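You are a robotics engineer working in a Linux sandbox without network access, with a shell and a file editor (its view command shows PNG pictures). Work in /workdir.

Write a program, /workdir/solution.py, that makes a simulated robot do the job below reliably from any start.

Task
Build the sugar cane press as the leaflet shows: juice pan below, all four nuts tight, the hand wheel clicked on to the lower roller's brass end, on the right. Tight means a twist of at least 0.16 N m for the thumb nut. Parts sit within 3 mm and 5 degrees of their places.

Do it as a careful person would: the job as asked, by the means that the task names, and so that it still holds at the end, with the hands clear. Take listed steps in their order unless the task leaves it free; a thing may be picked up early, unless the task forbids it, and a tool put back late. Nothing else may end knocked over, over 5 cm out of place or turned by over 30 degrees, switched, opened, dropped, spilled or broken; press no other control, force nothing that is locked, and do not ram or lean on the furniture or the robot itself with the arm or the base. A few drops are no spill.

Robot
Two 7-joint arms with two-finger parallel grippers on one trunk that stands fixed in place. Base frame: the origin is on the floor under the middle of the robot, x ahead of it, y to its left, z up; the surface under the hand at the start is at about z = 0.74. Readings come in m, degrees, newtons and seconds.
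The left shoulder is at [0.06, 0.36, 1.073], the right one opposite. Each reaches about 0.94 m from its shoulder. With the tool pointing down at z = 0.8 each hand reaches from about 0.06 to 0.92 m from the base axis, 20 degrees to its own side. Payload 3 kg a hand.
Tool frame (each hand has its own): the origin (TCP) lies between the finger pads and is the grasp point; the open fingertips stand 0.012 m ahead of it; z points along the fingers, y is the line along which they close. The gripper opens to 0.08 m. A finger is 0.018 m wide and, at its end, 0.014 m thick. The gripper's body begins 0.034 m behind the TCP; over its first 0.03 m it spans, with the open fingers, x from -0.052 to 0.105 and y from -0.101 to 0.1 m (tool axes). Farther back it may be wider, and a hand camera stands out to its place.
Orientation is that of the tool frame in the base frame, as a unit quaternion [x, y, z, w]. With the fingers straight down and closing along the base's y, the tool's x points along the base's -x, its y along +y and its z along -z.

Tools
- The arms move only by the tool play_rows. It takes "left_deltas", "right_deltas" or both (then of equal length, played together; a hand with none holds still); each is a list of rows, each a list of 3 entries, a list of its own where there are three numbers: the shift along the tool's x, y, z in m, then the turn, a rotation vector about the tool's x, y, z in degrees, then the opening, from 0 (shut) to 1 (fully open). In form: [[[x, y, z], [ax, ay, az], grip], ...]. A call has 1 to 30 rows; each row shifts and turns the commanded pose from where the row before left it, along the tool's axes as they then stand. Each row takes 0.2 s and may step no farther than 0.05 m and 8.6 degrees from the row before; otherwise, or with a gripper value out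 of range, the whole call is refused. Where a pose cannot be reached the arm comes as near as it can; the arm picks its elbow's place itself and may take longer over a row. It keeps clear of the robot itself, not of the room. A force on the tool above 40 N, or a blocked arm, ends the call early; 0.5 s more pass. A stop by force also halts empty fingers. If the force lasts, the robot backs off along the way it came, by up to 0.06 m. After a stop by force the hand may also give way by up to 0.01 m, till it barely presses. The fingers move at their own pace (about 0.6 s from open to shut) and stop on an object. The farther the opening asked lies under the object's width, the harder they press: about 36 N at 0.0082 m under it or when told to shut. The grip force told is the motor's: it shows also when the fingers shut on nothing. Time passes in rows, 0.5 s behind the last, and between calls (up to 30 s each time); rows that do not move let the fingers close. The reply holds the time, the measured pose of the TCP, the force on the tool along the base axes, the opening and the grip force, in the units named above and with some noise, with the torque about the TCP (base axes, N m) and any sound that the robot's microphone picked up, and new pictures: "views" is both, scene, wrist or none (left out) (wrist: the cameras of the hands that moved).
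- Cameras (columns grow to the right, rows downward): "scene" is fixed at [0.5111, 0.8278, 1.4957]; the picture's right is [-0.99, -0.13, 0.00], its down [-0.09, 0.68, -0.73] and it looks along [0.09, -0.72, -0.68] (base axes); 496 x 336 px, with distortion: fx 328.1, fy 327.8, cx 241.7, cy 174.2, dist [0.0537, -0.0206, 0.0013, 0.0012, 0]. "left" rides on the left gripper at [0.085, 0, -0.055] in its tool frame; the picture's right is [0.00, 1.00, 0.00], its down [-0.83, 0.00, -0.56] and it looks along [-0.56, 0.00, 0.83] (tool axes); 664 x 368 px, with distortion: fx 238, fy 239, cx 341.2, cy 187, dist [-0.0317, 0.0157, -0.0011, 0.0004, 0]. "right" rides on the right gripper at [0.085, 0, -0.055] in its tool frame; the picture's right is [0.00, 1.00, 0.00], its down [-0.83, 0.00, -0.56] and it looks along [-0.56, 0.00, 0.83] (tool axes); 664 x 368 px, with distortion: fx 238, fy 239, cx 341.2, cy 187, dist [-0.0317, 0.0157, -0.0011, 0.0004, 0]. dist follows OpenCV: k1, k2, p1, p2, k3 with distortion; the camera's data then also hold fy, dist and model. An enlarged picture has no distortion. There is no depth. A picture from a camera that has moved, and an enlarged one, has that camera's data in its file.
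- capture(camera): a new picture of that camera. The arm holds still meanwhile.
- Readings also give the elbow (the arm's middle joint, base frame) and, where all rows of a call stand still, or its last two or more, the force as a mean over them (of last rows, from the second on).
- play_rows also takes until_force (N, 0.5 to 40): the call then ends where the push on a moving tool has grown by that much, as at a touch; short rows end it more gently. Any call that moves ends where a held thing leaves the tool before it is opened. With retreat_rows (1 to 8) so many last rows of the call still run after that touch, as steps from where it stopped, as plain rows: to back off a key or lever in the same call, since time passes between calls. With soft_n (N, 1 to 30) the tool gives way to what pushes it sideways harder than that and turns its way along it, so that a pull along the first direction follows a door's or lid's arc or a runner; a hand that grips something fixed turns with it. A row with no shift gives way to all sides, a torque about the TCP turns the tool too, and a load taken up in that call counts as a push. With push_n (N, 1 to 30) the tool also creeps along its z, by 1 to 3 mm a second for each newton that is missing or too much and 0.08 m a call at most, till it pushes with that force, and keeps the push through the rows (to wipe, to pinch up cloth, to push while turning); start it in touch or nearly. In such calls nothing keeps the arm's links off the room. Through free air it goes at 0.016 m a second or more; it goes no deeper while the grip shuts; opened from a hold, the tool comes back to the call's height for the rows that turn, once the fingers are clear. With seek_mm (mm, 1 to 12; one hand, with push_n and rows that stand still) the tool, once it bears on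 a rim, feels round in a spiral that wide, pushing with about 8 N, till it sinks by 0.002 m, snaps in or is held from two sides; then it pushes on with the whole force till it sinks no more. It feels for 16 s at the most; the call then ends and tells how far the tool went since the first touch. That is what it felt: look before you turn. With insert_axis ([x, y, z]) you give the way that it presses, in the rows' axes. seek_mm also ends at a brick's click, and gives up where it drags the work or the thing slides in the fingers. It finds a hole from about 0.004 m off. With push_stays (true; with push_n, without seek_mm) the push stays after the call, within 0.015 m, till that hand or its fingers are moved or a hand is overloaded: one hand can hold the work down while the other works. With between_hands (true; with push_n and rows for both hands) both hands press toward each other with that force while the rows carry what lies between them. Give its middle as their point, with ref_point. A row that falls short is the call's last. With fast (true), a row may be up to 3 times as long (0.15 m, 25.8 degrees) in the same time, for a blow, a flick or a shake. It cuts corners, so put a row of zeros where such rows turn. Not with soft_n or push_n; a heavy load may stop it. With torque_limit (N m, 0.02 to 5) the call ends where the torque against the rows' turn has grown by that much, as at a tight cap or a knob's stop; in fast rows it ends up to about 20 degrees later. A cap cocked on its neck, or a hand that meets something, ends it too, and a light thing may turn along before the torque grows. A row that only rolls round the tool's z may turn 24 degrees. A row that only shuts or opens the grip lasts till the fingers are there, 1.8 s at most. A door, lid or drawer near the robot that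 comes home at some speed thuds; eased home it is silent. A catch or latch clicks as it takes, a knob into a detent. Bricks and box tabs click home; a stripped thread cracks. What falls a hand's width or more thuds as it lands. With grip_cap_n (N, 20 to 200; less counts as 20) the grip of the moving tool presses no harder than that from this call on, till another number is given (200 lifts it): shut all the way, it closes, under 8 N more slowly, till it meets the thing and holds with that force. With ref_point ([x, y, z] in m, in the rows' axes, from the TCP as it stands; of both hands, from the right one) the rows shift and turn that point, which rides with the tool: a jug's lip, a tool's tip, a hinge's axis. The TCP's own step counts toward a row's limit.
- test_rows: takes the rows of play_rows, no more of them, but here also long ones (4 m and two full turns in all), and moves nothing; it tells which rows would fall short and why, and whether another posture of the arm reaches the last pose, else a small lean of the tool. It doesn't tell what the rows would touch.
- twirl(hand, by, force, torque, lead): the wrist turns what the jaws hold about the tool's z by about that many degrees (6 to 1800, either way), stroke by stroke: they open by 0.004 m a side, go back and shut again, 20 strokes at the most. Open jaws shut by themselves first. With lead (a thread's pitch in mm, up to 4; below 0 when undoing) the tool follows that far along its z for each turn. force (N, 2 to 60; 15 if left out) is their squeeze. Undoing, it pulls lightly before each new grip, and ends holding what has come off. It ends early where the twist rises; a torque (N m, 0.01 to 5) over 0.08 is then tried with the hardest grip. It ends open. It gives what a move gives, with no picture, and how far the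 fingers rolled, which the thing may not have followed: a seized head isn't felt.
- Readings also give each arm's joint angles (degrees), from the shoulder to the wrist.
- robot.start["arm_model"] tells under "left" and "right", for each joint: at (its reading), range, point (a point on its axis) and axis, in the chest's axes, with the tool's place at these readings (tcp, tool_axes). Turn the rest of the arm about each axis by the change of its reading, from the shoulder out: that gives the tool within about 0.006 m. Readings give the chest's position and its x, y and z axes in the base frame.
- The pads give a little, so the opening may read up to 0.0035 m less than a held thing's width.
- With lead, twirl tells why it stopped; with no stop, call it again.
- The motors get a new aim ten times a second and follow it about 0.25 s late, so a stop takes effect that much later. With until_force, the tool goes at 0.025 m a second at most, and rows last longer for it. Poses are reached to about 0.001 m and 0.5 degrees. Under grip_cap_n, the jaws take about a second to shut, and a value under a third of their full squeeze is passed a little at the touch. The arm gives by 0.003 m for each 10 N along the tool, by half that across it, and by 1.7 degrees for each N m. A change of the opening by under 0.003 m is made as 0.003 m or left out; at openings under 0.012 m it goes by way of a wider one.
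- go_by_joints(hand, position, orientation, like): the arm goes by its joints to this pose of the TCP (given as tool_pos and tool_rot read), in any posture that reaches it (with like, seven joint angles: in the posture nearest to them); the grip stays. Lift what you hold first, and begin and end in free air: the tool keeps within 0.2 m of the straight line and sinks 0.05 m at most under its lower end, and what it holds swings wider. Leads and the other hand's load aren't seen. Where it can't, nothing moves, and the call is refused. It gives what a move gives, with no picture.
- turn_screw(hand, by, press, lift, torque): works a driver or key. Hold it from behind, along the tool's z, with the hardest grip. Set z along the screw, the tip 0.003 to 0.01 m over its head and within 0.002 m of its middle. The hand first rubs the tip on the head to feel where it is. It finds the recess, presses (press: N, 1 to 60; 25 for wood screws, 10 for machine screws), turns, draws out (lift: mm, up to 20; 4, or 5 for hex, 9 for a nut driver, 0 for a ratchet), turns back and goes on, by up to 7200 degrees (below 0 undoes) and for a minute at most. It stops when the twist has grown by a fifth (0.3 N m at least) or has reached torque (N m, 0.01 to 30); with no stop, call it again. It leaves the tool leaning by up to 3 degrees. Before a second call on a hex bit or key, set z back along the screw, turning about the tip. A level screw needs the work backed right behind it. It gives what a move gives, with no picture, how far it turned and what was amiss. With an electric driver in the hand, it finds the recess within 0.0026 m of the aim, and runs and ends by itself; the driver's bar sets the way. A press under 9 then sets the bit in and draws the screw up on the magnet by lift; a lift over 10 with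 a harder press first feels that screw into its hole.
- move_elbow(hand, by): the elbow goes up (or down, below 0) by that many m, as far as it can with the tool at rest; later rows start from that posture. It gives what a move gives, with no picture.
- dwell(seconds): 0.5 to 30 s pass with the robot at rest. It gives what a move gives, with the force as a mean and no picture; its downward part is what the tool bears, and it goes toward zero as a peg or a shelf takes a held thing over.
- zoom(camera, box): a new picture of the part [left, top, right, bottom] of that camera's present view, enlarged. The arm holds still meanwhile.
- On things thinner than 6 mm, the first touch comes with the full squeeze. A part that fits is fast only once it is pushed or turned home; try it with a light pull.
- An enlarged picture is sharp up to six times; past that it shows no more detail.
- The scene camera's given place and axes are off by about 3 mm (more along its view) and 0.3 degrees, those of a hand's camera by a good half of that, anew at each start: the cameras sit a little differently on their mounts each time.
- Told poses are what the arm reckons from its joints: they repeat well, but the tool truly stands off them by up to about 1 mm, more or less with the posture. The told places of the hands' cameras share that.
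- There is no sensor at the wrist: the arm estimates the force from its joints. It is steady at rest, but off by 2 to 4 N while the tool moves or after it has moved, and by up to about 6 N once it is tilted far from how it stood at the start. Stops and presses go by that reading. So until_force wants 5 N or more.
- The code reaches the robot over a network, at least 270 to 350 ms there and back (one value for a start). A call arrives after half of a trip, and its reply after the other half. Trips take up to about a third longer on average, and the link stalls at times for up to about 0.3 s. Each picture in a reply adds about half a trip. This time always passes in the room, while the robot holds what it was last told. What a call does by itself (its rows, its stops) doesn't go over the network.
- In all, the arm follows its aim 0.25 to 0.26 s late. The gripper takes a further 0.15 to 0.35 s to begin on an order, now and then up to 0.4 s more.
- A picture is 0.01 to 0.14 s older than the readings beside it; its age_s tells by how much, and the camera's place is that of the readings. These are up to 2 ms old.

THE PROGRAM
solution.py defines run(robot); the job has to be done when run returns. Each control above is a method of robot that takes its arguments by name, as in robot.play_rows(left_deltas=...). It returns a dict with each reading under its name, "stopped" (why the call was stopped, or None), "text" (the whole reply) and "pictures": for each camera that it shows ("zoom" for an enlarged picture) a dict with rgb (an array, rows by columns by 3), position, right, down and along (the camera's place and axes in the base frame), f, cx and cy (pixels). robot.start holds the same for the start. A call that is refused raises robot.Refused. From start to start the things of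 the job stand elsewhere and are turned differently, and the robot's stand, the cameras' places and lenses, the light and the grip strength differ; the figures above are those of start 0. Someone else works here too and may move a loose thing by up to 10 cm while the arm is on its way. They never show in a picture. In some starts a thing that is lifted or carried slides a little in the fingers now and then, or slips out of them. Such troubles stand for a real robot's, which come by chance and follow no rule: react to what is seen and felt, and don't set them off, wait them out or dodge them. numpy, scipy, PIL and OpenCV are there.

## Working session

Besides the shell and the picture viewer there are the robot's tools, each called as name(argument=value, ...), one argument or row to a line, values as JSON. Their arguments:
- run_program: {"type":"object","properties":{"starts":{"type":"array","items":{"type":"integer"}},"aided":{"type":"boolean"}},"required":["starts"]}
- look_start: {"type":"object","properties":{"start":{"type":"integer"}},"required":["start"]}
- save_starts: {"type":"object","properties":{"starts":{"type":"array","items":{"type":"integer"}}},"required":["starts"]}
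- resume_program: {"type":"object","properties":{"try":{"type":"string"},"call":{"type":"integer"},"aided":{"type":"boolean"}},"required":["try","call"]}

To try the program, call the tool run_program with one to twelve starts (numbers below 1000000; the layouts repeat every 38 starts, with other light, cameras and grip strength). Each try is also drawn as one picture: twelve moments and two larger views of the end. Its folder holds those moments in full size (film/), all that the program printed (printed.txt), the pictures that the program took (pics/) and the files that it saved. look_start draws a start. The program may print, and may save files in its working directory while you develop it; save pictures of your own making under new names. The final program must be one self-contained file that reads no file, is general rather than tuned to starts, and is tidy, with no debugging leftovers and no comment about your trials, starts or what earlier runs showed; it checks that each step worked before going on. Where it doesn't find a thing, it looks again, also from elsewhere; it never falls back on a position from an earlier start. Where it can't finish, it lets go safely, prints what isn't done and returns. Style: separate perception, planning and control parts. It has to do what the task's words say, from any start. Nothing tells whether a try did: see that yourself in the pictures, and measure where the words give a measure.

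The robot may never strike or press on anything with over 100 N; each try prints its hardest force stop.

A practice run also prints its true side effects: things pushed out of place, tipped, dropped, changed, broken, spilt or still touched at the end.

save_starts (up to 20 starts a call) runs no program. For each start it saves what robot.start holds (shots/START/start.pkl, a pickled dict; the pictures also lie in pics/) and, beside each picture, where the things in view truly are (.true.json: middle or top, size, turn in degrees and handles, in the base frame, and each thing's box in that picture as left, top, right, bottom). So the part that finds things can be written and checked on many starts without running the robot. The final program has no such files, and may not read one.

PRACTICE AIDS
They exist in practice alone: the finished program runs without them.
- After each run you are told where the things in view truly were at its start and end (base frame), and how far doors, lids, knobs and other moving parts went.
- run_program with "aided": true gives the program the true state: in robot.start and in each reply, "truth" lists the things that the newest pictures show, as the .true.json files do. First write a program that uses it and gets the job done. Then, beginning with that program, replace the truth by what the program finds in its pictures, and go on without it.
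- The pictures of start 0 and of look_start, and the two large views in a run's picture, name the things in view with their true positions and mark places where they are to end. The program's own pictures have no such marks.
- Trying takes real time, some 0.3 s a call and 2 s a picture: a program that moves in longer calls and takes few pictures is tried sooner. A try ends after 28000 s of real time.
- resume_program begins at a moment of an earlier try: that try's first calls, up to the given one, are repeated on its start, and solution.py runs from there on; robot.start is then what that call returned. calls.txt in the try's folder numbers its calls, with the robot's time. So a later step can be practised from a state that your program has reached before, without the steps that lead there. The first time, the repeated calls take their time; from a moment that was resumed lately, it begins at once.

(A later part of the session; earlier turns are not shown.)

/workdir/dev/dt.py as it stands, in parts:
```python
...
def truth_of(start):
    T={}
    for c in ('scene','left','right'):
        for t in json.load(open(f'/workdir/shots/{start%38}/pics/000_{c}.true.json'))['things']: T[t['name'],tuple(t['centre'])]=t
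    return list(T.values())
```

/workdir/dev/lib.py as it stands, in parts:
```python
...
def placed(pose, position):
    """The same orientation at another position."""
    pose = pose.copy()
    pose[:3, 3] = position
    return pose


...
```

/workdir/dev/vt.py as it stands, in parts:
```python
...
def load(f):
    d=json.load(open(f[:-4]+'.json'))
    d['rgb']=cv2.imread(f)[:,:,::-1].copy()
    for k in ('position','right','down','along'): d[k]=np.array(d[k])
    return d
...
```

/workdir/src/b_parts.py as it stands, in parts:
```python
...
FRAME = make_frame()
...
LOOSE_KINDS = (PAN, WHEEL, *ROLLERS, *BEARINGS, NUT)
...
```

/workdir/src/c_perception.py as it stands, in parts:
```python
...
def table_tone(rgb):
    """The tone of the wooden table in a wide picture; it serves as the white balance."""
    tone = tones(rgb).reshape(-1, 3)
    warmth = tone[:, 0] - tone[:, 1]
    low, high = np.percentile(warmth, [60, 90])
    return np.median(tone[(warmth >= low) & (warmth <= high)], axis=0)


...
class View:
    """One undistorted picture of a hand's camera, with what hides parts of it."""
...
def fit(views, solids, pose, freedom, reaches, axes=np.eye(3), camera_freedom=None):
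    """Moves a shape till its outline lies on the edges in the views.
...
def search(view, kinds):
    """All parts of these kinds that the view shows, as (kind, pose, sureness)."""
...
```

```bash
cd /workdir; cat dev/probe_lib.py dev/t_det.py dev/dt.py dev/build.sh dev/mk.sh dev/mont.py; ls runs/008_start40; python -c "
import pickle
d=pickle.load(open('shots/0/start.pkl','rb'))
for k,v in d.items():
    if k!='pictures': print(k, repr(v)[:1500])
print(d['pictures'].keys(), d['pictures']['left'].keys())
"; cat shots/0/pics/*scene*.true.json | head -c 2500
```

```text
import numpy as np, time
from scipy.spatial.transform import Rotation as Rot
R0=np.diag([-1.,1,-1])
CAMP=np.array([0.085,0,-0.055])
CAMR=np.array([[0,1,0],[-0.826,0,-0.5636],[-0.5636,0,0.826]]).T
def rz(d): return Rot.from_euler('z',d,degrees=True).as_matrix()
def ry(d): return Rot.from_euler('y',d,degrees=True).as_matrix()
def rx(d): return Rot.from_euler('x',d,degrees=True).as_matrix()
def down(yaw=0,tilt=0): return rz(yaw)@ry(tilt)@R0
class P:
    def __init__(s,robot):
        s.r=robot; s.last=robot.start; s.g={h:min(1,robot.start[h+'_grip_width']/0.08+0.002) for h in('left','right')}
    def upd(s,r):
        if 'left_tool_pos' in r or 'right_tool_pos' in r: s.last={**s.last,**r}
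        return r
    def pose(s,h): return np.array(s.last[h+'_tool_pos']),Rot.from_quat(s.last[h+'_tool_rot']).as_matrix()
    def rows(s,h,p,R,step=0.04,ang=8):
        p0,Ra=s.pose(h); p=np.array(p,float)
        rv=Rot.from_matrix(Ra.T@R).as_rotvec(degrees=True)
        n=int(max(1,np.ceil(np.linalg.norm(p-p0)/step),np.ceil(np.linalg.norm(rv)/ang)))
        out=[];Rc=Ra
        for i in range(n):
            out.append([(Rc.T@(p-p0)/n).tolist(),(rv/n).tolist(),s.g[h]])
            Rc=Rc@Rot.from_rotvec(rv/n,degrees=True).as_matrix()
        return out
    def move(s,h,p,R=None,step=0.04,ang=8,grip=None,v=True,**kw):
        if R is None: R=s.pose(h)[1]
        if grip is not None: s.g[h]=grip
        rows=s.rows(h,p,R,step,ang)
        for i in range(0,len(rows),30):
            r=s.upd(s.r.play_rows(**{h+'_deltas':rows[i:i+30]},**kw))
            if r['stopped']: break
        p1,R1=s.pose(h)
        if v: print(h,'at',p1,'err mm',np.round((p1-p)*1e3,1),'deg',np.round(Rot.from_matrix(R1@R.T).as_rotvec(degrees=True),2),'F',r[h+'_force'],'w',r[h+'_grip_width'],'J',r[h+'_joint angles'],r['stopped'])
        return r
    def grip(s,h,g,**kw):
        s.g[h]=g
        r=s.upd(s.r.play_rows(**{h+'_deltas':[[[0,0,0],[0,0,0],g]]},**kw))
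        print(h,'grip',r[h+'_grip_width'],r[h+'_grip_force'],r[h+'_force'],r['stopped'])
        return r
    def aim(s,h,target,dist,yaw,tilt=0,**kw):
        R=down(yaw,tilt); ax=R@CAMR[:,2]
        return s.move(h,np.array(target)-ax*dist-R@CAMP,R,**kw)
    def px(s,h,pts):
        p,R=s.pose(h); q=(np.atleast_2d(pts)-(p+R@CAMP))@(R@CAMR)
        return q[:,:2]/q[:,2:]*238+[341,187],q[:,2]
    def zoom(s,h,target,size):
        (uv,),(d,)=s.px(h,target); hw=max(size/d*238/2,20); hh=hw*368/664
        hw=hh*664/368 if False else hw
        box=[max(0,uv[0]-hw),max(0,uv[1]-hh),min(663,uv[0]+hw),min(367,uv[1]+hh)]
        return s.r.zoom(camera=h,box=[int(b) for b in box])
from dt import *
ims=[]
for run in sorted(glob.glob('/workdir/runs/008_*')):
    s=int(run.split('start')[1]); T=truth_of(s); V=[]; P=[vt.load(f) for f in sorted(glob.glob(run+'/pics/*zoom.png'))[:4]]
    V=[View(p,np.eye(4),table_tone(p['rgb']),0.08) for p in P]
    t0=time.time(); F=[f for v in V for f in search(v,[FRAME])]; fr=max(F,key=lambda f:f[2]); print(s,'frame',fr[1][:3,3],[round(f[2],2) for f in F],round(time.time()-t0,1))
    L=locate_leaflet(V,fr[1]); print(' leaflet',None if L is None else (L[:3,3],rotation_vector(L)[2].round(1)))
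    seen={}
    for v,p in zip(V,P):
        im=p['rgb'].copy()
        if L is not None: v.hide(carry(L,LEAFLET.solids[0][0]),0.004); draw(v,LEAFLET.solids,L,im,(0,255,255))
        t0=time.time()
        for k,pose,sc in search(v,LOOSE_KINDS):
            draw(v,k.solids,pose,im); c=pose[:3,3]-(pose[:3,1]*0.013 if k is DRIVE_ROLLER else 0)
            t=min([t for t in T if t['name']==k.name],key=lambda t:np.linalg.norm(c-t['centre'])); e=np.linalg.norm((c-t['centre'])[:2])
            if e>0.006: print('  BAD',k.name,c,round(sc,2),round(e*1e3))
            else: seen.setdefault((k.name,tuple(t['centre'])),[]).append(round(sc,2))
        ims.append(im)
    print('  t',round(time.time()-t0,1),' '.join(f"{t['name'][:3]}{seen.get((t['name'],tuple(t['centre'])),'MISSING')}".replace(' ','') for t in T if t['name'] in [k.name for k in LOOSE_KINDS]))
save(ims[1::2][:9])
from lib import *
import vt, json, glob, time, sys
np.set_printoptions(precision=4,suppress=True,linewidth=170)
def draw(view,solids,pose,im,col=(255,0,255)):
    for V,*_ in solids:
        uv,d=view.project(carry(pose,V)); h=cv2.convexHull(np.clip(uv,-2e4,2e4).astype(np.float32))
        cv2.polylines(im,[np.round(h*16).astype(np.int32)],True,col,1,cv2.LINE_AA,4)
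    return im
def save(ims,cols=3,f='/tmp/m.png'):
    ims=list(ims); h=max(i.shape[0] for i in ims); w=max(i.shape[1] for i in ims); M=np.zeros(((len(ims)+cols-1)//cols*h,cols*w,3),np.uint8)
    for k,i in enumerate(ims): M[k//cols*h:k//cols*h+i.shape[0],k%cols*w:k%cols*w+i.shape[1]]=i
    cv2.imwrite(f,M[...,::-1])
def truth_of(start):
    T={}
    for c in ('scene','left','right'):
        for t in json.load(open(f'/workdir/shots/{start%38}/pics/000_{c}.true.json'))['things']: T[t['name'],tuple(t['centre'])]=t
    return list(T.values())
#!/bin/bash
# build.sh [extra dev file]: src -> solution.py
cd /workdir; cat src/[a-z]_*.py > dev/lib.py; cat src/[a-z]_*.py "$@" > solution.py
#!/bin/bash
cat /workdir/dev/probe_lib.py - > /workdir/solution.py
import sys,cv2,numpy as np
out=sys.argv[1]; cols=int(sys.argv[2]); sc=float(sys.argv[3]); fs=sys.argv[4:]
ims=[cv2.imread(f) for f in fs]
ims=[cv2.resize(i,None,fx=sc,fy=sc,interpolation=cv2.INTER_CUBIC if sc>1 else cv2.INTER_AREA) for i in ims]
h=max(i.shape[0] for i in ims); w=max(i.shape[1] for i in ims)
rows=(len(ims)+cols-1)//cols
M=np.zeros((rows*h,cols*w,3),np.uint8)
for k,i in enumerate(ims):
    M[k//cols*h:k//cols*h+i.shape[0],k%cols*w:k%cols*w+i.shape[1]]=i
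cv2.imwrite(out,M)
calls.txt
film
film.png
pics
printed.txt
solution.py
truth.json
stopped None
text 'clock: 0.0\nleft_tool_pos: [0.6113, 0.1602, 1.0946]\nleft_tool_rot: [0.0, 1.0, 0.0, 0.0]\nleft_force: [0.0, 0.0, 0.0]\nleft_moment: [0.0, 0.0, 0.0]\nleft_grip_width: 0.08\nleft_grip_force: 0.0\nleft_joint angles: [12.9, 5.7, 7.4, 107.9, -0.8, 66.4, 20.5]\nleft_elbow: [0.1679, 0.3249, 1.3789]\nright_tool_pos: [0.585, -0.2818, 1.0791]\nright_tool_rot: [0.002, 1.0, 0.0, 0.0]\nright_force: [0.0, 0.0, 0.0]\nright_moment: [0.0, 0.0, 0.0]\nright_grip_width: 0.08\nright_grip_force: 0.0\nright_joint angles: [5.6, -3.2, 2.8, 121.1, 0.2, 62.0, 8.5]\nright_elbow: [0.124, -0.3503, 1.3931]\nchest position: [-0.0001, -0.0, 1.073]\nchest axes: [[1.0, 0.0, 0.0], [0.0, 1.0, 0.0], [0.0, 0.0, 1.0]]'
clock 0.0
left_tool_pos [0.6113, 0.1602, 1.0946]
left_tool_rot [0.0, 1.0, 0.0, 0.0]
left_force [0.0, 0.0, 0.0]
left_moment [0.0, 0.0, 0.0]
left_grip_width 0.08
left_grip_force 0.0
left_joint angles [12.9, 5.7, 7.4, 107.9, -0.8, 66.4, 20.5]
left_elbow [0.1679, 0.3249, 1.3789]
right_tool_pos [0.585, -0.2818, 1.0791]
right_tool_rot [0.002, 1.0, 0.0, 0.0]
right_force [0.0, 0.0, 0.0]
right_moment [0.0, 0.0, 0.0]
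right_grip_width 0.08
right_grip_force 0.0
right_joint angles [5.6, -3.2, 2.8, 121.1, 0.2, 62.0, 8.5]
right_elbow [0.124, -0.3503, 1.3931]
chest position [-0.0001, -0.0, 1.073]
chest axes [[1.0, 0.0, 0.0], [0.0, 1.0, 0.0], [0.0, 0.0, 1.0]]
arm_model {'left': {'at': [12.85, 5.72, 7.35, 107.88, -0.83, 66.41, 20.51], 'range': [[-164.0, 164.0], [-99.0, 99.0], [-164.0, 164.0], [6.0, 174.0], [-164.0, 164.0], [-33.0, 179.0], [-209.0, 119.0]], 'point': [[0.06, 0.36, 0.0], [0.06, 0.36, 0.0], [0.0907, 0.353, 0.3144], [0.1677, 0.3246, 0.3063], [0.5288, 0.1909, 0.2284], [0.5288, 0.1909, 0.2284], [0.6113, 0.1601, 0.1215]], 'axis': [[0.0, 0.0, -1.0], [0.2224, 0.9749, 0.0], [-0.0972, 0.0222, -0.995], [0.3448, 0.9386, -0.0128], [-0.8587, 0.3208, 0.3996], [0.3502, 0.9367, 0.0005], [-0.0007, -0.0003, 1.0]], 'slides': [False, False, False, False, False, False, False], 'tcp': [0.6113, 0.1602, 0.0215], 'tool_axes': [[-1.0, -0.0002, -0.0007], [-0.0002, 1.0, 0.0003], [0.0007, 0.0003, -1.0]]}, 'right': {'at': [5.61, -3.15, 2.8, 121.09, 0.21, 62.04, 8.49], 'range': [[-164.0, 164.0], [-99.0, 99.0], [-164.0, 164.0], [6.0, 174.0], [-164.0, 164.0], [-33.0, 179.0], [-209.0, 119.0]], 'point': [[0.06, -0.36, 0.0], [0.06, -0.36, 0.0], [0.0427, -0.3617, 0.3155], [0.1242, -0.3496, 0.3201], [0.4981, -0.2947, 0.213], [0.4981, -0.2947, 0.213], [0.5852, -0.2819, 0.106]], 'axis': [[0.0, 0.0, 1.0], [-0.0977, 0.9952, 0.0], [-0.0547, -0.0054, 0.9985], [-0.1462, 0.9893, -0.0027], [0.8741, 0.1279, -0.4686], [-0.1445, 0.9895, 0.0006], [0.0003, 0.0006, -1.0]], 'slides': [False, False, False, False, False, False, False], 'tcp': [0.5852, -0.2818, 0.006], 'tool_axes': [[-1.0, 0.0032, -0.0003], [0.0032, 1.0, 0.0006], [0.0003, 0.0006, -1.0]]}}
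dict_keys(['scene', 'right', 'left']) dict_keys(['position', 'right', 'down', 'along', 'f', 'cx', 'cy', 'fy', 'dist', 'model', 'age_s', 'rgb'])
{"time_s": 0.0, "things": [{"name": "juice pan", "centre": [0.738, -0.286, 0.755], "size": [0.098, 0.15, 0.03], "yaw": 87.0, "tilt": 0, "foot_top_z": [0.74, 0.77], "box": [201, 103, 243, 125]}, {"name": "bottom bearing", "centre": [0.53, 0.339, 0.751], "size": [0.02, 0.084, 0.022], "yaw": 8.0, "tilt": 0, "foot_top_z": [0.74, 0.762], "box": [254, 236, 263, 268]}, {"name": "bottom bearing", "centre": [0.607, 0.463, 0.751], "size": [0.02, 0.084, 0.022], "yaw": 43.0, "tilt": 0, "foot_top_z": [0.74, 0.762], "box": [208, 275, 235, 311]}, {"name": "spacer bearing", "centre": [0.548, 0.247, 0.765], "size": [0.02, 0.084, 0.05], "yaw": 96.0, "tilt": 0, "foot_top_z": [0.74, 0.79], "box": [241, 211, 272, 228]}, {"name": "spacer bearing", "centre": [0.611, 0.352, 0.765], "size": [0.02, 0.084, 0.05], "yaw": 100.0, "tilt": 0, "foot_top_z": [0.74, 0.79], "box": [211, 240, 244, 258]}, {"name": "clamp bearing", "centre": [0.539, 0.15, 0.756], "size": [0.02, 0.084, 0.032], "yaw": 153.0, "tilt": 0, "foot_top_z": [0.74, 0.772], "box": [252, 184, 272, 211]}, {"name": "clamp bearing", "centre": [0.558, -0.095, 0.756], "size": [0.02, 0.084, 0.032], "yaw": 110.0, "tilt": 0, "foot_top_z": [0.74, 0.772], "box": [251, 140, 275, 154]}, {"name": "drive roller", "centre": [0.734, 0.241, 0.77], "size": [0.044, 0.044, 0.178], "yaw": 157.0, "tilt": 90, "foot_top_z": [0.746, 0.794], "box": [169, 190, 211, 234]}, {"name": "plain roller", "centre": [0.812, 0.221, 0.77], "size": [0.044, 0.044, 0.152], "yaw": 157.0, "tilt": 90, "foot_top_z": [0.746, 0.794], "box": [147, 185, 185, 222]}, {"name": "thumb nut", "centre": [0.514, -0.03, 0.748], "size": [0.028, 0.028, 0.017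], "yaw": 162.0, "tilt": 0, "foot_top_z": [0.74, 0.757], "box": [269, 157, 277, 164]}, {"name": "thumb nut", "centre": [0.663, -0.112, 0.748], "size": [0.028, 0.028, 0.017], "yaw": -61.0, "tilt": 0, "foot_top_z": [0.74, 0.757], "box": [230, 139, 238, 146]}, {"name": "thumb nut", "centre": [0.559, -0.201, 0.748], "size": [0.028, 0.028, 0.017], "yaw": 154.0, "tilt": 0, "foot_top_z": [0.74, 0.757], "box": [261, 127, 268, 134]}, {"name": "thumb nut", "centre": [0.664, -0.178, 0.748], "size": [0.028, 0.028, 0.017], "yaw": -177.0, "tilt": 0, "foot_top_z": [0.74, 0.757], "box": [233, 129, 240, 135]}, {"name": "hand wheel", "centre": [0.799, -0.146, 0.805], "size": [0.119, 0.119, 0.031], "yaw": 105.0, "tilt": 92, "foot_top_z": [0.745, 0.865], "box": [182, 108, 215, 132]}, {"name": "roller rest", "centre": [0.774, 0.238, 0.748], "size": [0
```

View /workdir/start0/pics/000_scene.png

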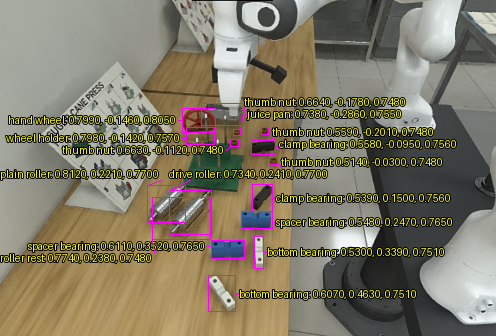

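```bash
cd /workdir; ls runs/008_start40/pics runs/007_start8/pics runs/006_start8/pics; tail -30 runs/008_start40/solution.py; cat runs/008_start40/truth.json | head -c 1500; echo; cat runs/008_start40/calls.txt | head -20; python dev/mont.py /tmp/m.png 2 1 $(ls runs/008_start40/pics/*zoom.png | head -6)
```

```text
runs/006_start8/pics:
000_left.json
000_left.png
000_right.json
000_right.png
000_scene.json
000_scene.png
005_zoom.json
005_zoom.png
007_zoom.json
007_zoom.png
010_zoom.json
010_zoom.png
012_zoom.json
012_zoom.png
015_zoom.json
015_zoom.png
017_zoom.json
017_zoom.png
019_zoom.json
019_zoom.png
022_zoom.json
022_zoom.png
024_zoom.json
024_zoom.png
028_zoom.json
028_zoom.png
030_zoom.json
030_zoom.png
033_zoom.json
033_zoom.png
035_zoom.json
035_zoom.png
037_zoom.json
037_zoom.png
040_zoom.json
040_zoom.png
042_zoom.json
042_zoom.png
046_zoom.json
046_zoom.png
050_zoom.json
050_zoom.png

runs/007_start8/pics:
000_left.json
000_left.png
000_right.json
000_right.png
000_scene.json
000_scene.png
005_zoom.json
005_zoom.png
006_zoom.json
006_zoom.png
008_zoom.json
008_zoom.png
009_zoom.json
009_zoom.png
012_zoom.json
012_zoom.png
013_zoom.json
013_zoom.png

runs/008_start40/pics:
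000_left.json
000_left.png
000_right.json
000_right.png
000_scene.json
000_scene.png
002_zoom.json
002_zoom.png
005_zoom.json
005_zoom.png
007_zoom.json
007_zoom.png
010_zoom.json
010_zoom.png
014_zoom.json
014_zoom.png
016_zoom.json
016_zoom.png
018_zoom.json
018_zoom.png
        return q[:,:2]/q[:,2:]*238+[341,187],q[:,2]
    def zoom(s,h,target,size):
        (uv,),(d,)=s.px(h,target); hw=max(size/d*238/2,20); hh=hw*368/664
        hw=hh*664/368 if False else hw
        box=[max(0,uv[0]-hw),max(0,uv[1]-hh),min(663,uv[0]+hw),min(367,uv[1]+hh)]
        return s.r.zoom(camera=h,box=[int(b) for b in box])
import json,cv2
def run(robot):
    m=P(robot); truth={}
    def note(r):
        for t in r.get('truth',[]): truth[t['name']+str(t['centre'])]=t
        return r
    note(robot.start)
    def cam(h,c,yaw,tilt):
        R=down(yaw,tilt); m.move(h,np.array(c)-R@CAMP,R,v=False)
    G=[]
    def shot(h):
        r=note(robot.zoom(camera=h,box=[0,0,664,368])); p=r['pictures']['zoom']
        im=p['rgb'].astype(float); v,u=np.nonzero((im[...,1]>1.3*im[...,0])&(im[...,1]>1.1*im[...,2])&(im[...,1]>25))
        d=np.outer((u-p['cx'])/p['f'],p['right'])+np.outer((v-p['cy'])/p['f'],p['down'])+p['along']
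        G.append(p['position']+d*((0.76-p['position'][2])/d[:,2])[:,None])
    cam('left',[0.56,0.45,1.17],0,28); shot('left')
    cam('right',[0.62,-0.02,1.17],0,28); shot('right')
    cam('right',[0.56,-0.3,1.17],0,28); shot('right')
    cam('left',[0.62,0.2,1.17],0,28); shot('left')
    F=np.median(np.vstack(G),0); F[2]=0.83; print('F',F)
    m.move('right',[0.4,-0.42,1.1],down(),v=False)
    for yaw,tilt,d in ((0,25,0.3),(-90,20,0.3),(-180,34,0.3)):
        m.aim('left',F,d,yaw if yaw>-180 else -179,tilt); m.zoom('left',F,0.42)
    json.dump(list(truth.values()),open('truth.json','w'))
[{"name": "juice pan", "centre": [0.696, -0.327, 0.755], "size": [0.098, 0.15, 0.03], "yaw": 95.0, "tilt": 0, "foot_top_z": [0.74, 0.77]}, {"name": "bottom bearing", "centre": [0.64, 0.482, 0.751], "size": [0.02, 0.084, 0.022], "yaw": 90.0, "tilt": 0, "foot_top_z": [0.74, 0.762]}, {"name": "bottom bearing", "centre": [0.566, 0.386, 0.751], "size": [0.02, 0.084, 0.022], "yaw": -80.0, "tilt": 0, "foot_top_z": [0.74, 0.762]}, {"name": "spacer bearing", "centre": [0.533, 0.218, 0.765], "size": [0.02, 0.084, 0.05], "yaw": 106.0, "tilt": 0, "foot_top_z": [0.74, 0.79]}, {"name": "spacer bearing", "centre": [0.825, 0.142, 0.765], "size": [0.02, 0.084, 0.05], "yaw": 25.0, "tilt": 0, "foot_top_z": [0.74, 0.79]}, {"name": "clamp bearing", "centre": [0.518, 0.144, 0.756], "size": [0.02, 0.084, 0.032], "yaw": 54.0, "tilt": 0, "foot_top_z": [0.74, 0.772]}, {"name": "clamp bearing", "centre": [0.545, -0.116, 0.756], "size": [0.02, 0.084, 0.032], "yaw": -96.0, "tilt": 0, "foot_top_z": [0.74, 0.772]}, {"name": "drive roller", "centre": [0.709, 0.283, 0.77], "size": [0.044, 0.044, 0.178], "yaw": -166.0, "tilt": 90, "foot_top_z": [0.746, 0.794]}, {"name": "plain roller", "centre": [0.783, 0.314, 0.77], "size":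 [0.044, 0.044, 0.152], "yaw": -166.0, "tilt": 90, "foot_top_z": [0.746, 0.794]}, {"name": "thumb nut", "centre": [0.53, 0.013, 0.748], "size": [0.028, 0.028, 0.017], "yaw": 123.0, "tilt": 0, "foot_top_z": [0.74, 0.757]}, {"name": "thumb nut", "centre": [0.514, -0.042, 0.748], "size": [0.0
1 1.9 s play_rows
2 2.2 s zoom
3 5.4 s play_rows
4 5.7 s zoom
5 8.7 s play_rows
6 9.0 s zoom
7 11.4 s play_rows
8 11.7 s zoom
9 14.9 s play_rows
10 16.8 s play_rows
11 17.2 s zoom
12 18.7 s play_rows
13 19.0 s zoom
14 20.2 s play_rows
15 20.6 s zoom
```

View /tmp/m.png

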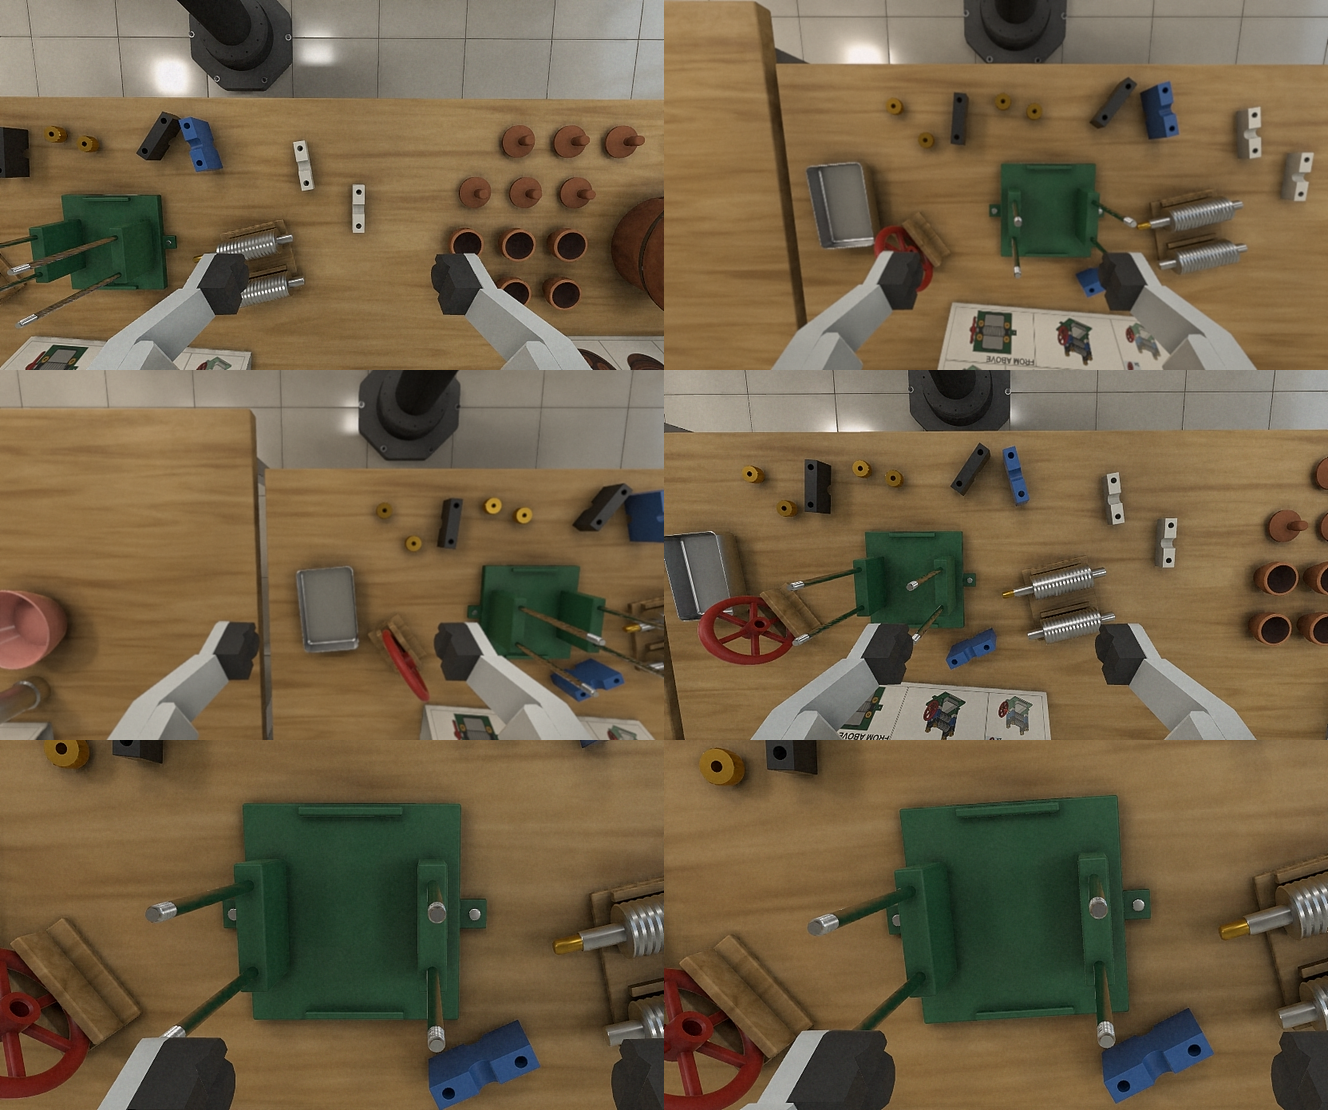

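```bash
cd /workdir; for r in runs/008_*; do echo $r; cut -c1-330 $r/printed.txt | head -8; done
```

```text
runs/008_start40
F [0.70085666 0.03967625 0.83      ]
left at [0.6928 0.0961 1.0538] err mm [-13.3  56.4  13.5] deg [ 0.11  1.13 -0.02] F [1.8, 1.7, 1.5] w 0.08 J [18.3, 59.3, 4.2, 26.4, 6.3, 118.7, 23.1] None
left at [0.6912 0.0949 1.0527] err mm [-9.7 42.2 12.8] deg [ 4.71  4.47 86.16] F [2.3, -0.7, -1.2] w 0.08 J [18.5, 58.4, 5.5, 28.1, 3.9, 118.2, 19.7] None
left at [0.6891 0.095  1.0523] err mm [26.3 56.  15.4] deg [-12.42   0.64 171.03] F [-0.2, 0.5, -0.6] w 0.08 J [18.9, 58.7, 6.4, 27.6, 1.5, 118.8, 16.3] None
runs/008_start43
F [ 0.74608894 -0.00611491  0.83      ]
left at [0.6956 0.1298 1.0655] err mm [-55.8 135.9  25.2] deg [ 0.22  2.07 -0.05] F [0.2, -1.7, 0.0] w 0.08 J [15.6, 57.4, 5.0, 28.0, 4.8, 120.5, 20.6] None
left at [0.6953 0.1282 1.0642] err mm [-50.8 121.2  24.3] deg [ 5.79  5.28 88.42] F [0.1, -1.3, -0.4] w 0.08 J [15.4, 57.5, 6.4, 28.1, 3.3, 120.4, 19.7] None
left at [0.6941 0.128  1.0646] err mm [-13.9 134.8  27.7] deg [-1.0670e+01 -7.0000e-02  1.7629e+02] F [-0.6, -0.7, 0.4] w 0.08 J [15.6, 57.4, 6.4, 28.1, 2.9, 120.6, 18.8] None
runs/008_start48
F [0.78633274 0.12510949 0.83      ]
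left at [0.7074 0.1772 1.0683] err mm [-84.2  52.1  28. ] deg [0.14 2.18 0.09] F [-0.3, -1.1, 1.8] w 0.08 J [12.1, 56.9, 4.1, 28.4, 4.0, 121.1, 16.6] None
left at [0.7072 0.177  1.0677] err mm [-79.1  38.8  27.8] deg [ 5.61  5.46 88.46] F [0.2, -2.2, 1.3] w 0.08 J [12.4, 58.0, 4.1, 26.4, 3.4, 122.0, 15.2] None
left at [0.7072 0.1763 1.0667] err mm [-41.   51.9  29.8] deg [-10.84   0.37 176.12] F [1.8, -2.3, 1.5] w 0.08 J [12.8, 60.0, 4.2, 22.8, 2.8, 123.5, 14.1] None
runs/008_start53
F [0.60961647 0.04502665 0.83      ]
left at [0.6155 0.0448 1.0408] err mm [ 0.6 -0.2  0.5] deg [ 0.14 -0.18  0.09] F [0.8, 0.7, -0.4] w 0.0799 J [22.8, 33.4, 4.5, 73.1, 8.4, 95.9, 26.4] None
left at [0.6097 0.0573 1.0401] err mm [ 0.1 -0.8  0.2] deg [-0.04 -0.08 -0.01] F [0.8, -0.9, -0.1] w 0.0799 J [22.4, 22.4, 13.5, 92.0, -21.8, 78.9, -48.0] None
left at [0.5713 0.0445 1.0365] err mm [-0.2  0.1 -0.4] deg [-0.01 -0.19 -0.17] F [0.9, -1.8, 1.1] w 0.0799 J [16.1, 2.6, 16.4, 129.1, -46.3, 26.2, -108.6] None
runs/008_start66
F [0.60630457 0.03689404 0.83      ]
left at [0.6123 0.0384 1.0404] err mm [0.7 1.5 0.1] deg [-0.06 -0.04  0.25] F [-0.6, -3.5, 0.3] w 0.0801 J [20.4, 33.6, 8.7, 73.2, 6.9, 95.5, 28.2] None
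left at [0.606  0.0485 1.0399] err mm [-0.3 -1.5 -0. ] deg [ 0.11 -0.2  -0.28] F [-0.9, -1.9, -0.4] w 0.0801 J [19.9, 23.2, 17.6, 91.4, -23.3, 79.8, -46.4] None
left at [0.5685 0.0363 1.0367] err mm [ 0.3  0.1 -0.2] deg [-0.05 -0.19 -0.06] F [0.3, 0.9, 2.2] w 0.0801 J [13.0, 3.0, 20.6, 128.4, -46.8, 27.2, -107.4] None
runs/008_start72
F [ 0.74458561 -0.00206112  0.83      ]
left at [0.6964 0.1316 1.0679] err mm [-53.5 133.7  27.6] deg [-0.11  2.07  0.02] F [2.8, 0.8, -0.7] w 0.08 J [15.2, 58.2, 5.8, 26.3, 4.5, 121.2, 20.9] None
left at [0.6957 0.1304 1.0673] err mm [-48.9 119.4  27.4] deg [ 5.4   5.5  88.84] F [2.8, 1.5, -0.9] w 0.08 J [15.4, 58.0, 5.8, 26.6, 4.1, 121.1, 19.8] None
left at [0.6951 0.129  1.0659] err mm [-11.4 131.7  29. ] deg [-10.98   0.62 175.56] F [1.5, 1.4, -1.8] w 0.08 J [15.9, 59.4, 5.7, 24.1, 3.3, 122.2, 17.9] None
```

View /workdir/runs/008_start40/film.png

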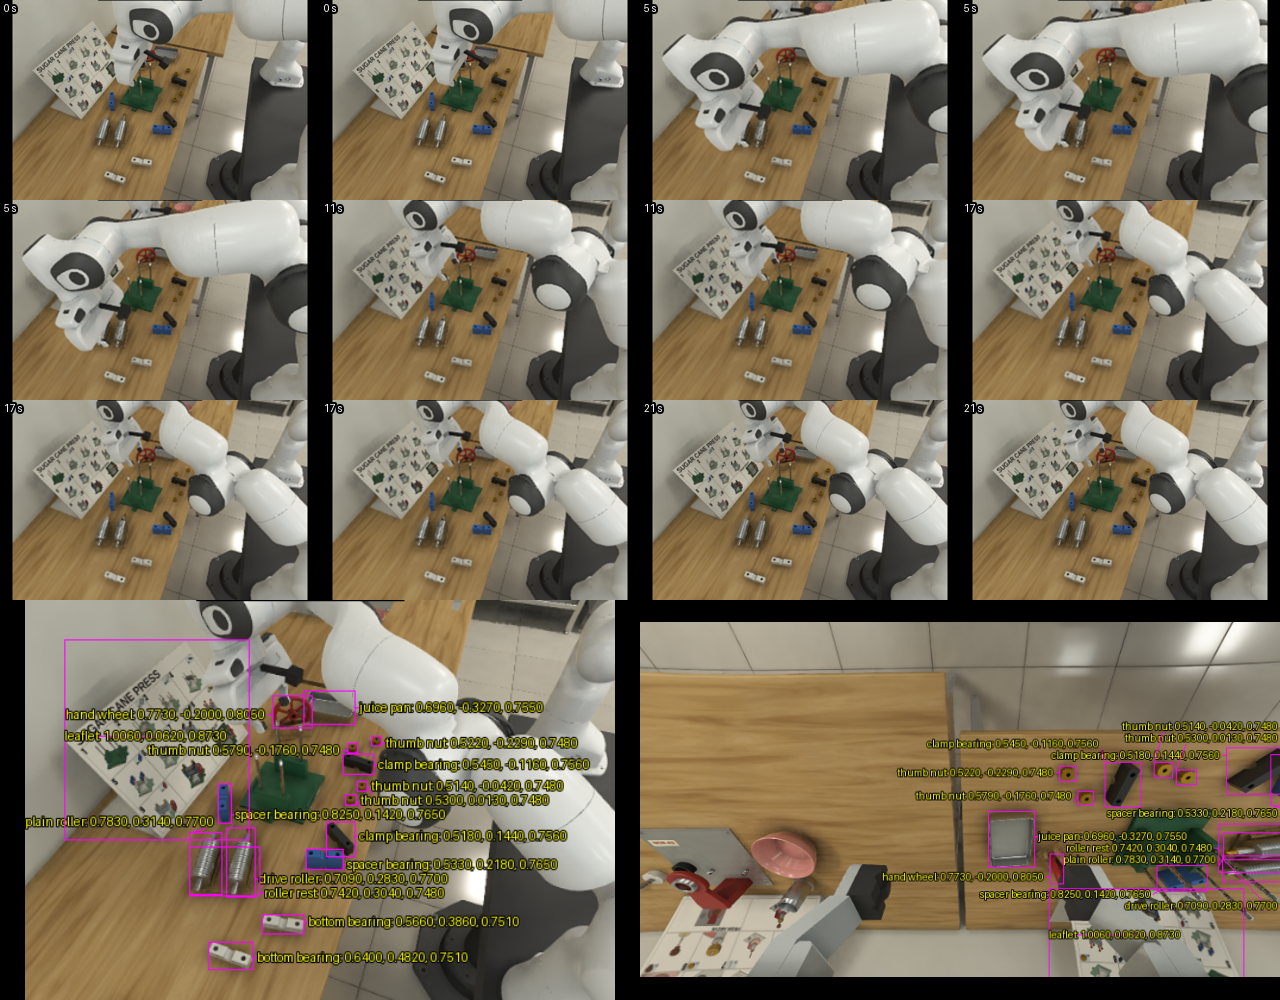

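```bash
cd /workdir; export OMP_NUM_THREADS=1; cat dev/vt.py; cat > dev/layouts.py <<'EOF'
from dt import *
import pickle
def undist(p):
    K=np.array([[p['f'],0,p['cx']],[0,p['fy'],p['cy']],[0,0,1]]); N=K.copy(); N[1,1]=p['f']
    q=dict(p); q['rgb']=cv2.undistort(p['rgb'],K,np.array(p['dist']),None,N); return q
out={}
for s in range(38):
    d=pickle.load(open(f'/workdir/shots/{s}/start.pkl','rb')); T=truth_of(s)
    V=[View(undist(d['pictures'][h]),np.eye(4),table_tone(d['pictures'][h]['rgb']),0.08) for h in ('left','right')]
    sc=View(undist(d['pictures']['scene']),np.eye(4),table_tone(d['pictures']['left']['rgb']),0.08); sc.hidden[:]=0
    F=[f for v in V+[sc] for f in search(v,[FRAME])]
    if not F: print(s,'none'); continue
    fr=max(F,key=lambda f:f[2])[1]; fr=placed(np.eye(4),fr[:3,3])
    fr=fit(V,FRAME.solids,fr,(0.01,0.01,0,0,0,2),(0.006,0.003)).pose
    L=[t for t in T if t['name']=='leaflet']; L=min(L,key=lambda t:abs(t['centre'][1]-fr[1,3])) if L else None
    print(s,fr[:2,3].round(3),round(max(f[2] for f in F),2),len([t for t in T if t['name'] in [k.name for k in LOOSE_KINDS]]),None if L is None else (np.array(L['centre'])-fr[:3,3]).round(3), L and L['size'])
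    out[s]=dict(frame=fr,truth=T,model=d['arm_model'],start={k:v for k,v in d.items() if k!='pictures'})
pickle.dump(out,open('/workdir/dev/layouts.pkl','wb'))
print(set(t['name'] for o in out.values() for t in o['truth']))
print([t for t in out[0]['truth'] if t['name'] in('roller rest','wheel holder','leaflet')])
EOF
cd dev; ./build.sh; python layouts.py
```

```text
import numpy as np, cv2, json, glob
def load(f):
    d=json.load(open(f[:-4]+'.json'))
    d['rgb']=cv2.imread(f)[:,:,::-1].copy()
    for k in ('position','right','down','along'): d[k]=np.array(d[k])
    return d
def Rc(c): return np.stack([c['right'],c['down'],c['along']],1)
def K(c): return np.array([[c['f'],0,c['cx']],[0,c.get('fy',c['f']),c['cy']],[0,0,1.]])
def ray(c,uv):
    n=cv2.undistortPoints(np.array(uv,float).reshape(-1,1,2),K(c),np.array(c.get('dist',[0]*5),float)).reshape(-1,2)
    d=np.c_[n,np.ones(len(n))]@Rc(c).T
    return d/np.linalg.norm(d,axis=1,keepdims=True)
def proj(c,P):
    q=(np.array(P,float).reshape(-1,3)-c['position'])@Rc(c)
    return cv2.projectPoints(q,np.zeros(3),np.zeros(3),K(c),np.array(c.get('dist',[0]*5),float))[0].reshape(-1,2)
def onz(c,uv,z):
    d=ray(c,uv); return c['position']+d*((z-c['position'][2])/d[:,2])[:,None]
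def tri(obs):
    A=np.zeros((3,3));b=np.zeros(3)
    for c,uv in obs:
        d=ray(c,uv)[0];M=np.eye(3)-np.outer(d,d);A+=M;b+=M@c['position']
    p=np.linalg.solve(A,b)
    return p,[float(np.round(np.linalg.norm(proj(c,p)[0]-uv),1)) for c,uv in obs]
np.set_printoptions(precision=4,suppress=True,linewidth=160)
0 [0.708 0.043] 0.89 14 None None
1 [0.556 0.089] 0.9 14 None None
2 [0.707 0.038] 0.89 14 None None
3 [0.656 0.091] 0.84 14 None None
4 [0.655 0.092] 0.88 14 None None
5 [ 0.757 -0.008] 0.86 14 None None
6 [0.554 0.091] 0.8 14 [0.321 0.017 0.133] [0.42, 0.193, 0.265]
7 [0.656 0.138] 0.9 14 None None
8 [0.557 0.186] 0.89 14 None None
9 [0.653 0.089] 0.86 14 None None
10 [0.808 0.14 ] 0.86 14 None None
11 [0.656 0.037] 0.89 14 [0.31  0.083 0.133] [0.42, 0.193, 0.265]
12 [0.657 0.038] 0.86 14 None None
13 [0.604 0.036] 0.88 14 None None
14 [ 0.706 -0.058] 0.9 14 [ 0.267 -0.008  0.133] [0.42, 0.193, 0.265]
15 [0.609 0.04 ] 0.83 14 [0.23  0.136 0.133] [0.42, 0.193, 0.265]
16 [0.654 0.142] 0.86 14 None None
17 [ 0.657 -0.008] 0.87 14 None None
18 [ 0.757 -0.06 ] 0.81 14 None None
19 [ 0.558 -0.011] 0.89 14 None None
20 [ 0.706 -0.062] 0.9 14 None None
21 [0.658 0.139] 0.9 14 None None
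22 [0.655 0.089] 0.87 14 None None
23 [0.606 0.139] 0.9 14 None None
24 [0.659 0.14 ] 0.88 14 None None
25 [ 0.755 -0.063] 0.84 14 None None
26 [0.656 0.092] 0.89 14 None None
27 [ 0.656 -0.061] 0.88 14 None None
28 [0.606 0.04 ] 0.86 14 [0.277 0.083 0.133] [0.42, 0.193, 0.265]
29 [ 0.671 -0.014] 0.83 14 None None
30 [ 0.655 -0.011] 0.89 14 None None
31 [0.707 0.043] 0.87 14 None None
32 [0.605 0.044] 0.87 14 None None
33 [ 0.657 -0.011] 0.85 14 None None
34 [ 0.755 -0.008] 0.88 14 None None
35 [ 0.658 -0.011] 0.88 14 None None
36 [0.708 0.088] 0.9 14 None None
37 [0.656 0.14 ] 0.89 14 None None
{'spacer bearing', 'bottom bearing', 'clamp bearing', 'hand wheel', 'plain roller', 'leaflet', 'roller rest', 'juice pan', 'thumb nut', 'drive roller', 'wheel holder'}
[{'name': 'roller rest', 'centre': [0.774, 0.238, 0.748], 'size': [0.12, 0.136, 0.016], 'yaw': -113.0, 'tilt': 0, 'foot_top_z': [0.74, 0.756], 'box': [548, 149, 658, 210]}, {'name': 'wheel holder', 'centre': [0.798, -0.142, 0.757], 'size': [0.07, 0.1, 0.034], 'yaw': -75.0, 'tilt': 0, 'foot_top_z': [0.74, 0.774], 'box': [389, 175, 428, 228]}]
```

```bash
cd /workdir; export OMP_NUM_THREADS=1; python - <<'EOF'
import pickle,numpy as np
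L=pickle.load(open('dev/layouts.pkl','rb'))
for s in (0,1,2,3,5,8,10):
    T={t['name']:t for t in L[s]['truth']}
    def rel(a,b,yaw):
        d=np.array(T[a]['centre'])-T[b]['centre']; c,s_=np.cos(np.radians(yaw)),np.sin(np.radians(yaw)); return np.round([c*d[0]+s_*d[1],-s_*d[0]+c*d[1],d[2]],4)
    try: print(s,'rest-plain',rel('roller rest','plain roller',T['roller rest']['yaw']),'rest-drive',rel('roller rest','drive roller',T['roller rest']['yaw']),T['roller rest']['yaw'],'| holder-wheel',rel('wheel holder','hand wheel',T['wheel holder']['yaw']),T['wheel holder']['yaw'],T['hand wheel']['yaw'],T['hand wheel']['tilt'])
    except KeyError as e: print(s,e)
EOF
python dev/mont.py /tmp/m.png 3 0.66 $(ls runs/006_start8/pics/*zoom.png | tail -12)
```

```text
0 rest-plain [-0.0008 -0.0416 -0.022 ] rest-drive [-0.0129  0.038  -0.022 ] -113.0 | holder-wheel [-0.0041  0.0001 -0.048 ] -75.0 105.0 92
1 rest-plain [-0.0012 -0.0416 -0.022 ] rest-drive [-0.0135  0.0385 -0.022 ] -98.0 | holder-wheel [-0.0041 -0.0002 -0.048 ] -79.0 101.0 92
2 'wheel holder'
3 'roller rest'
5 'wheel holder'
8 rest-plain [ 0.0001 -0.0424 -0.022 ] rest-drive [-0.0138  0.0383 -0.022 ] -82.0 | holder-wheel [-0.0045 -0.0003 -0.048 ] -120.0 60.0 92
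10 'roller rest'
```

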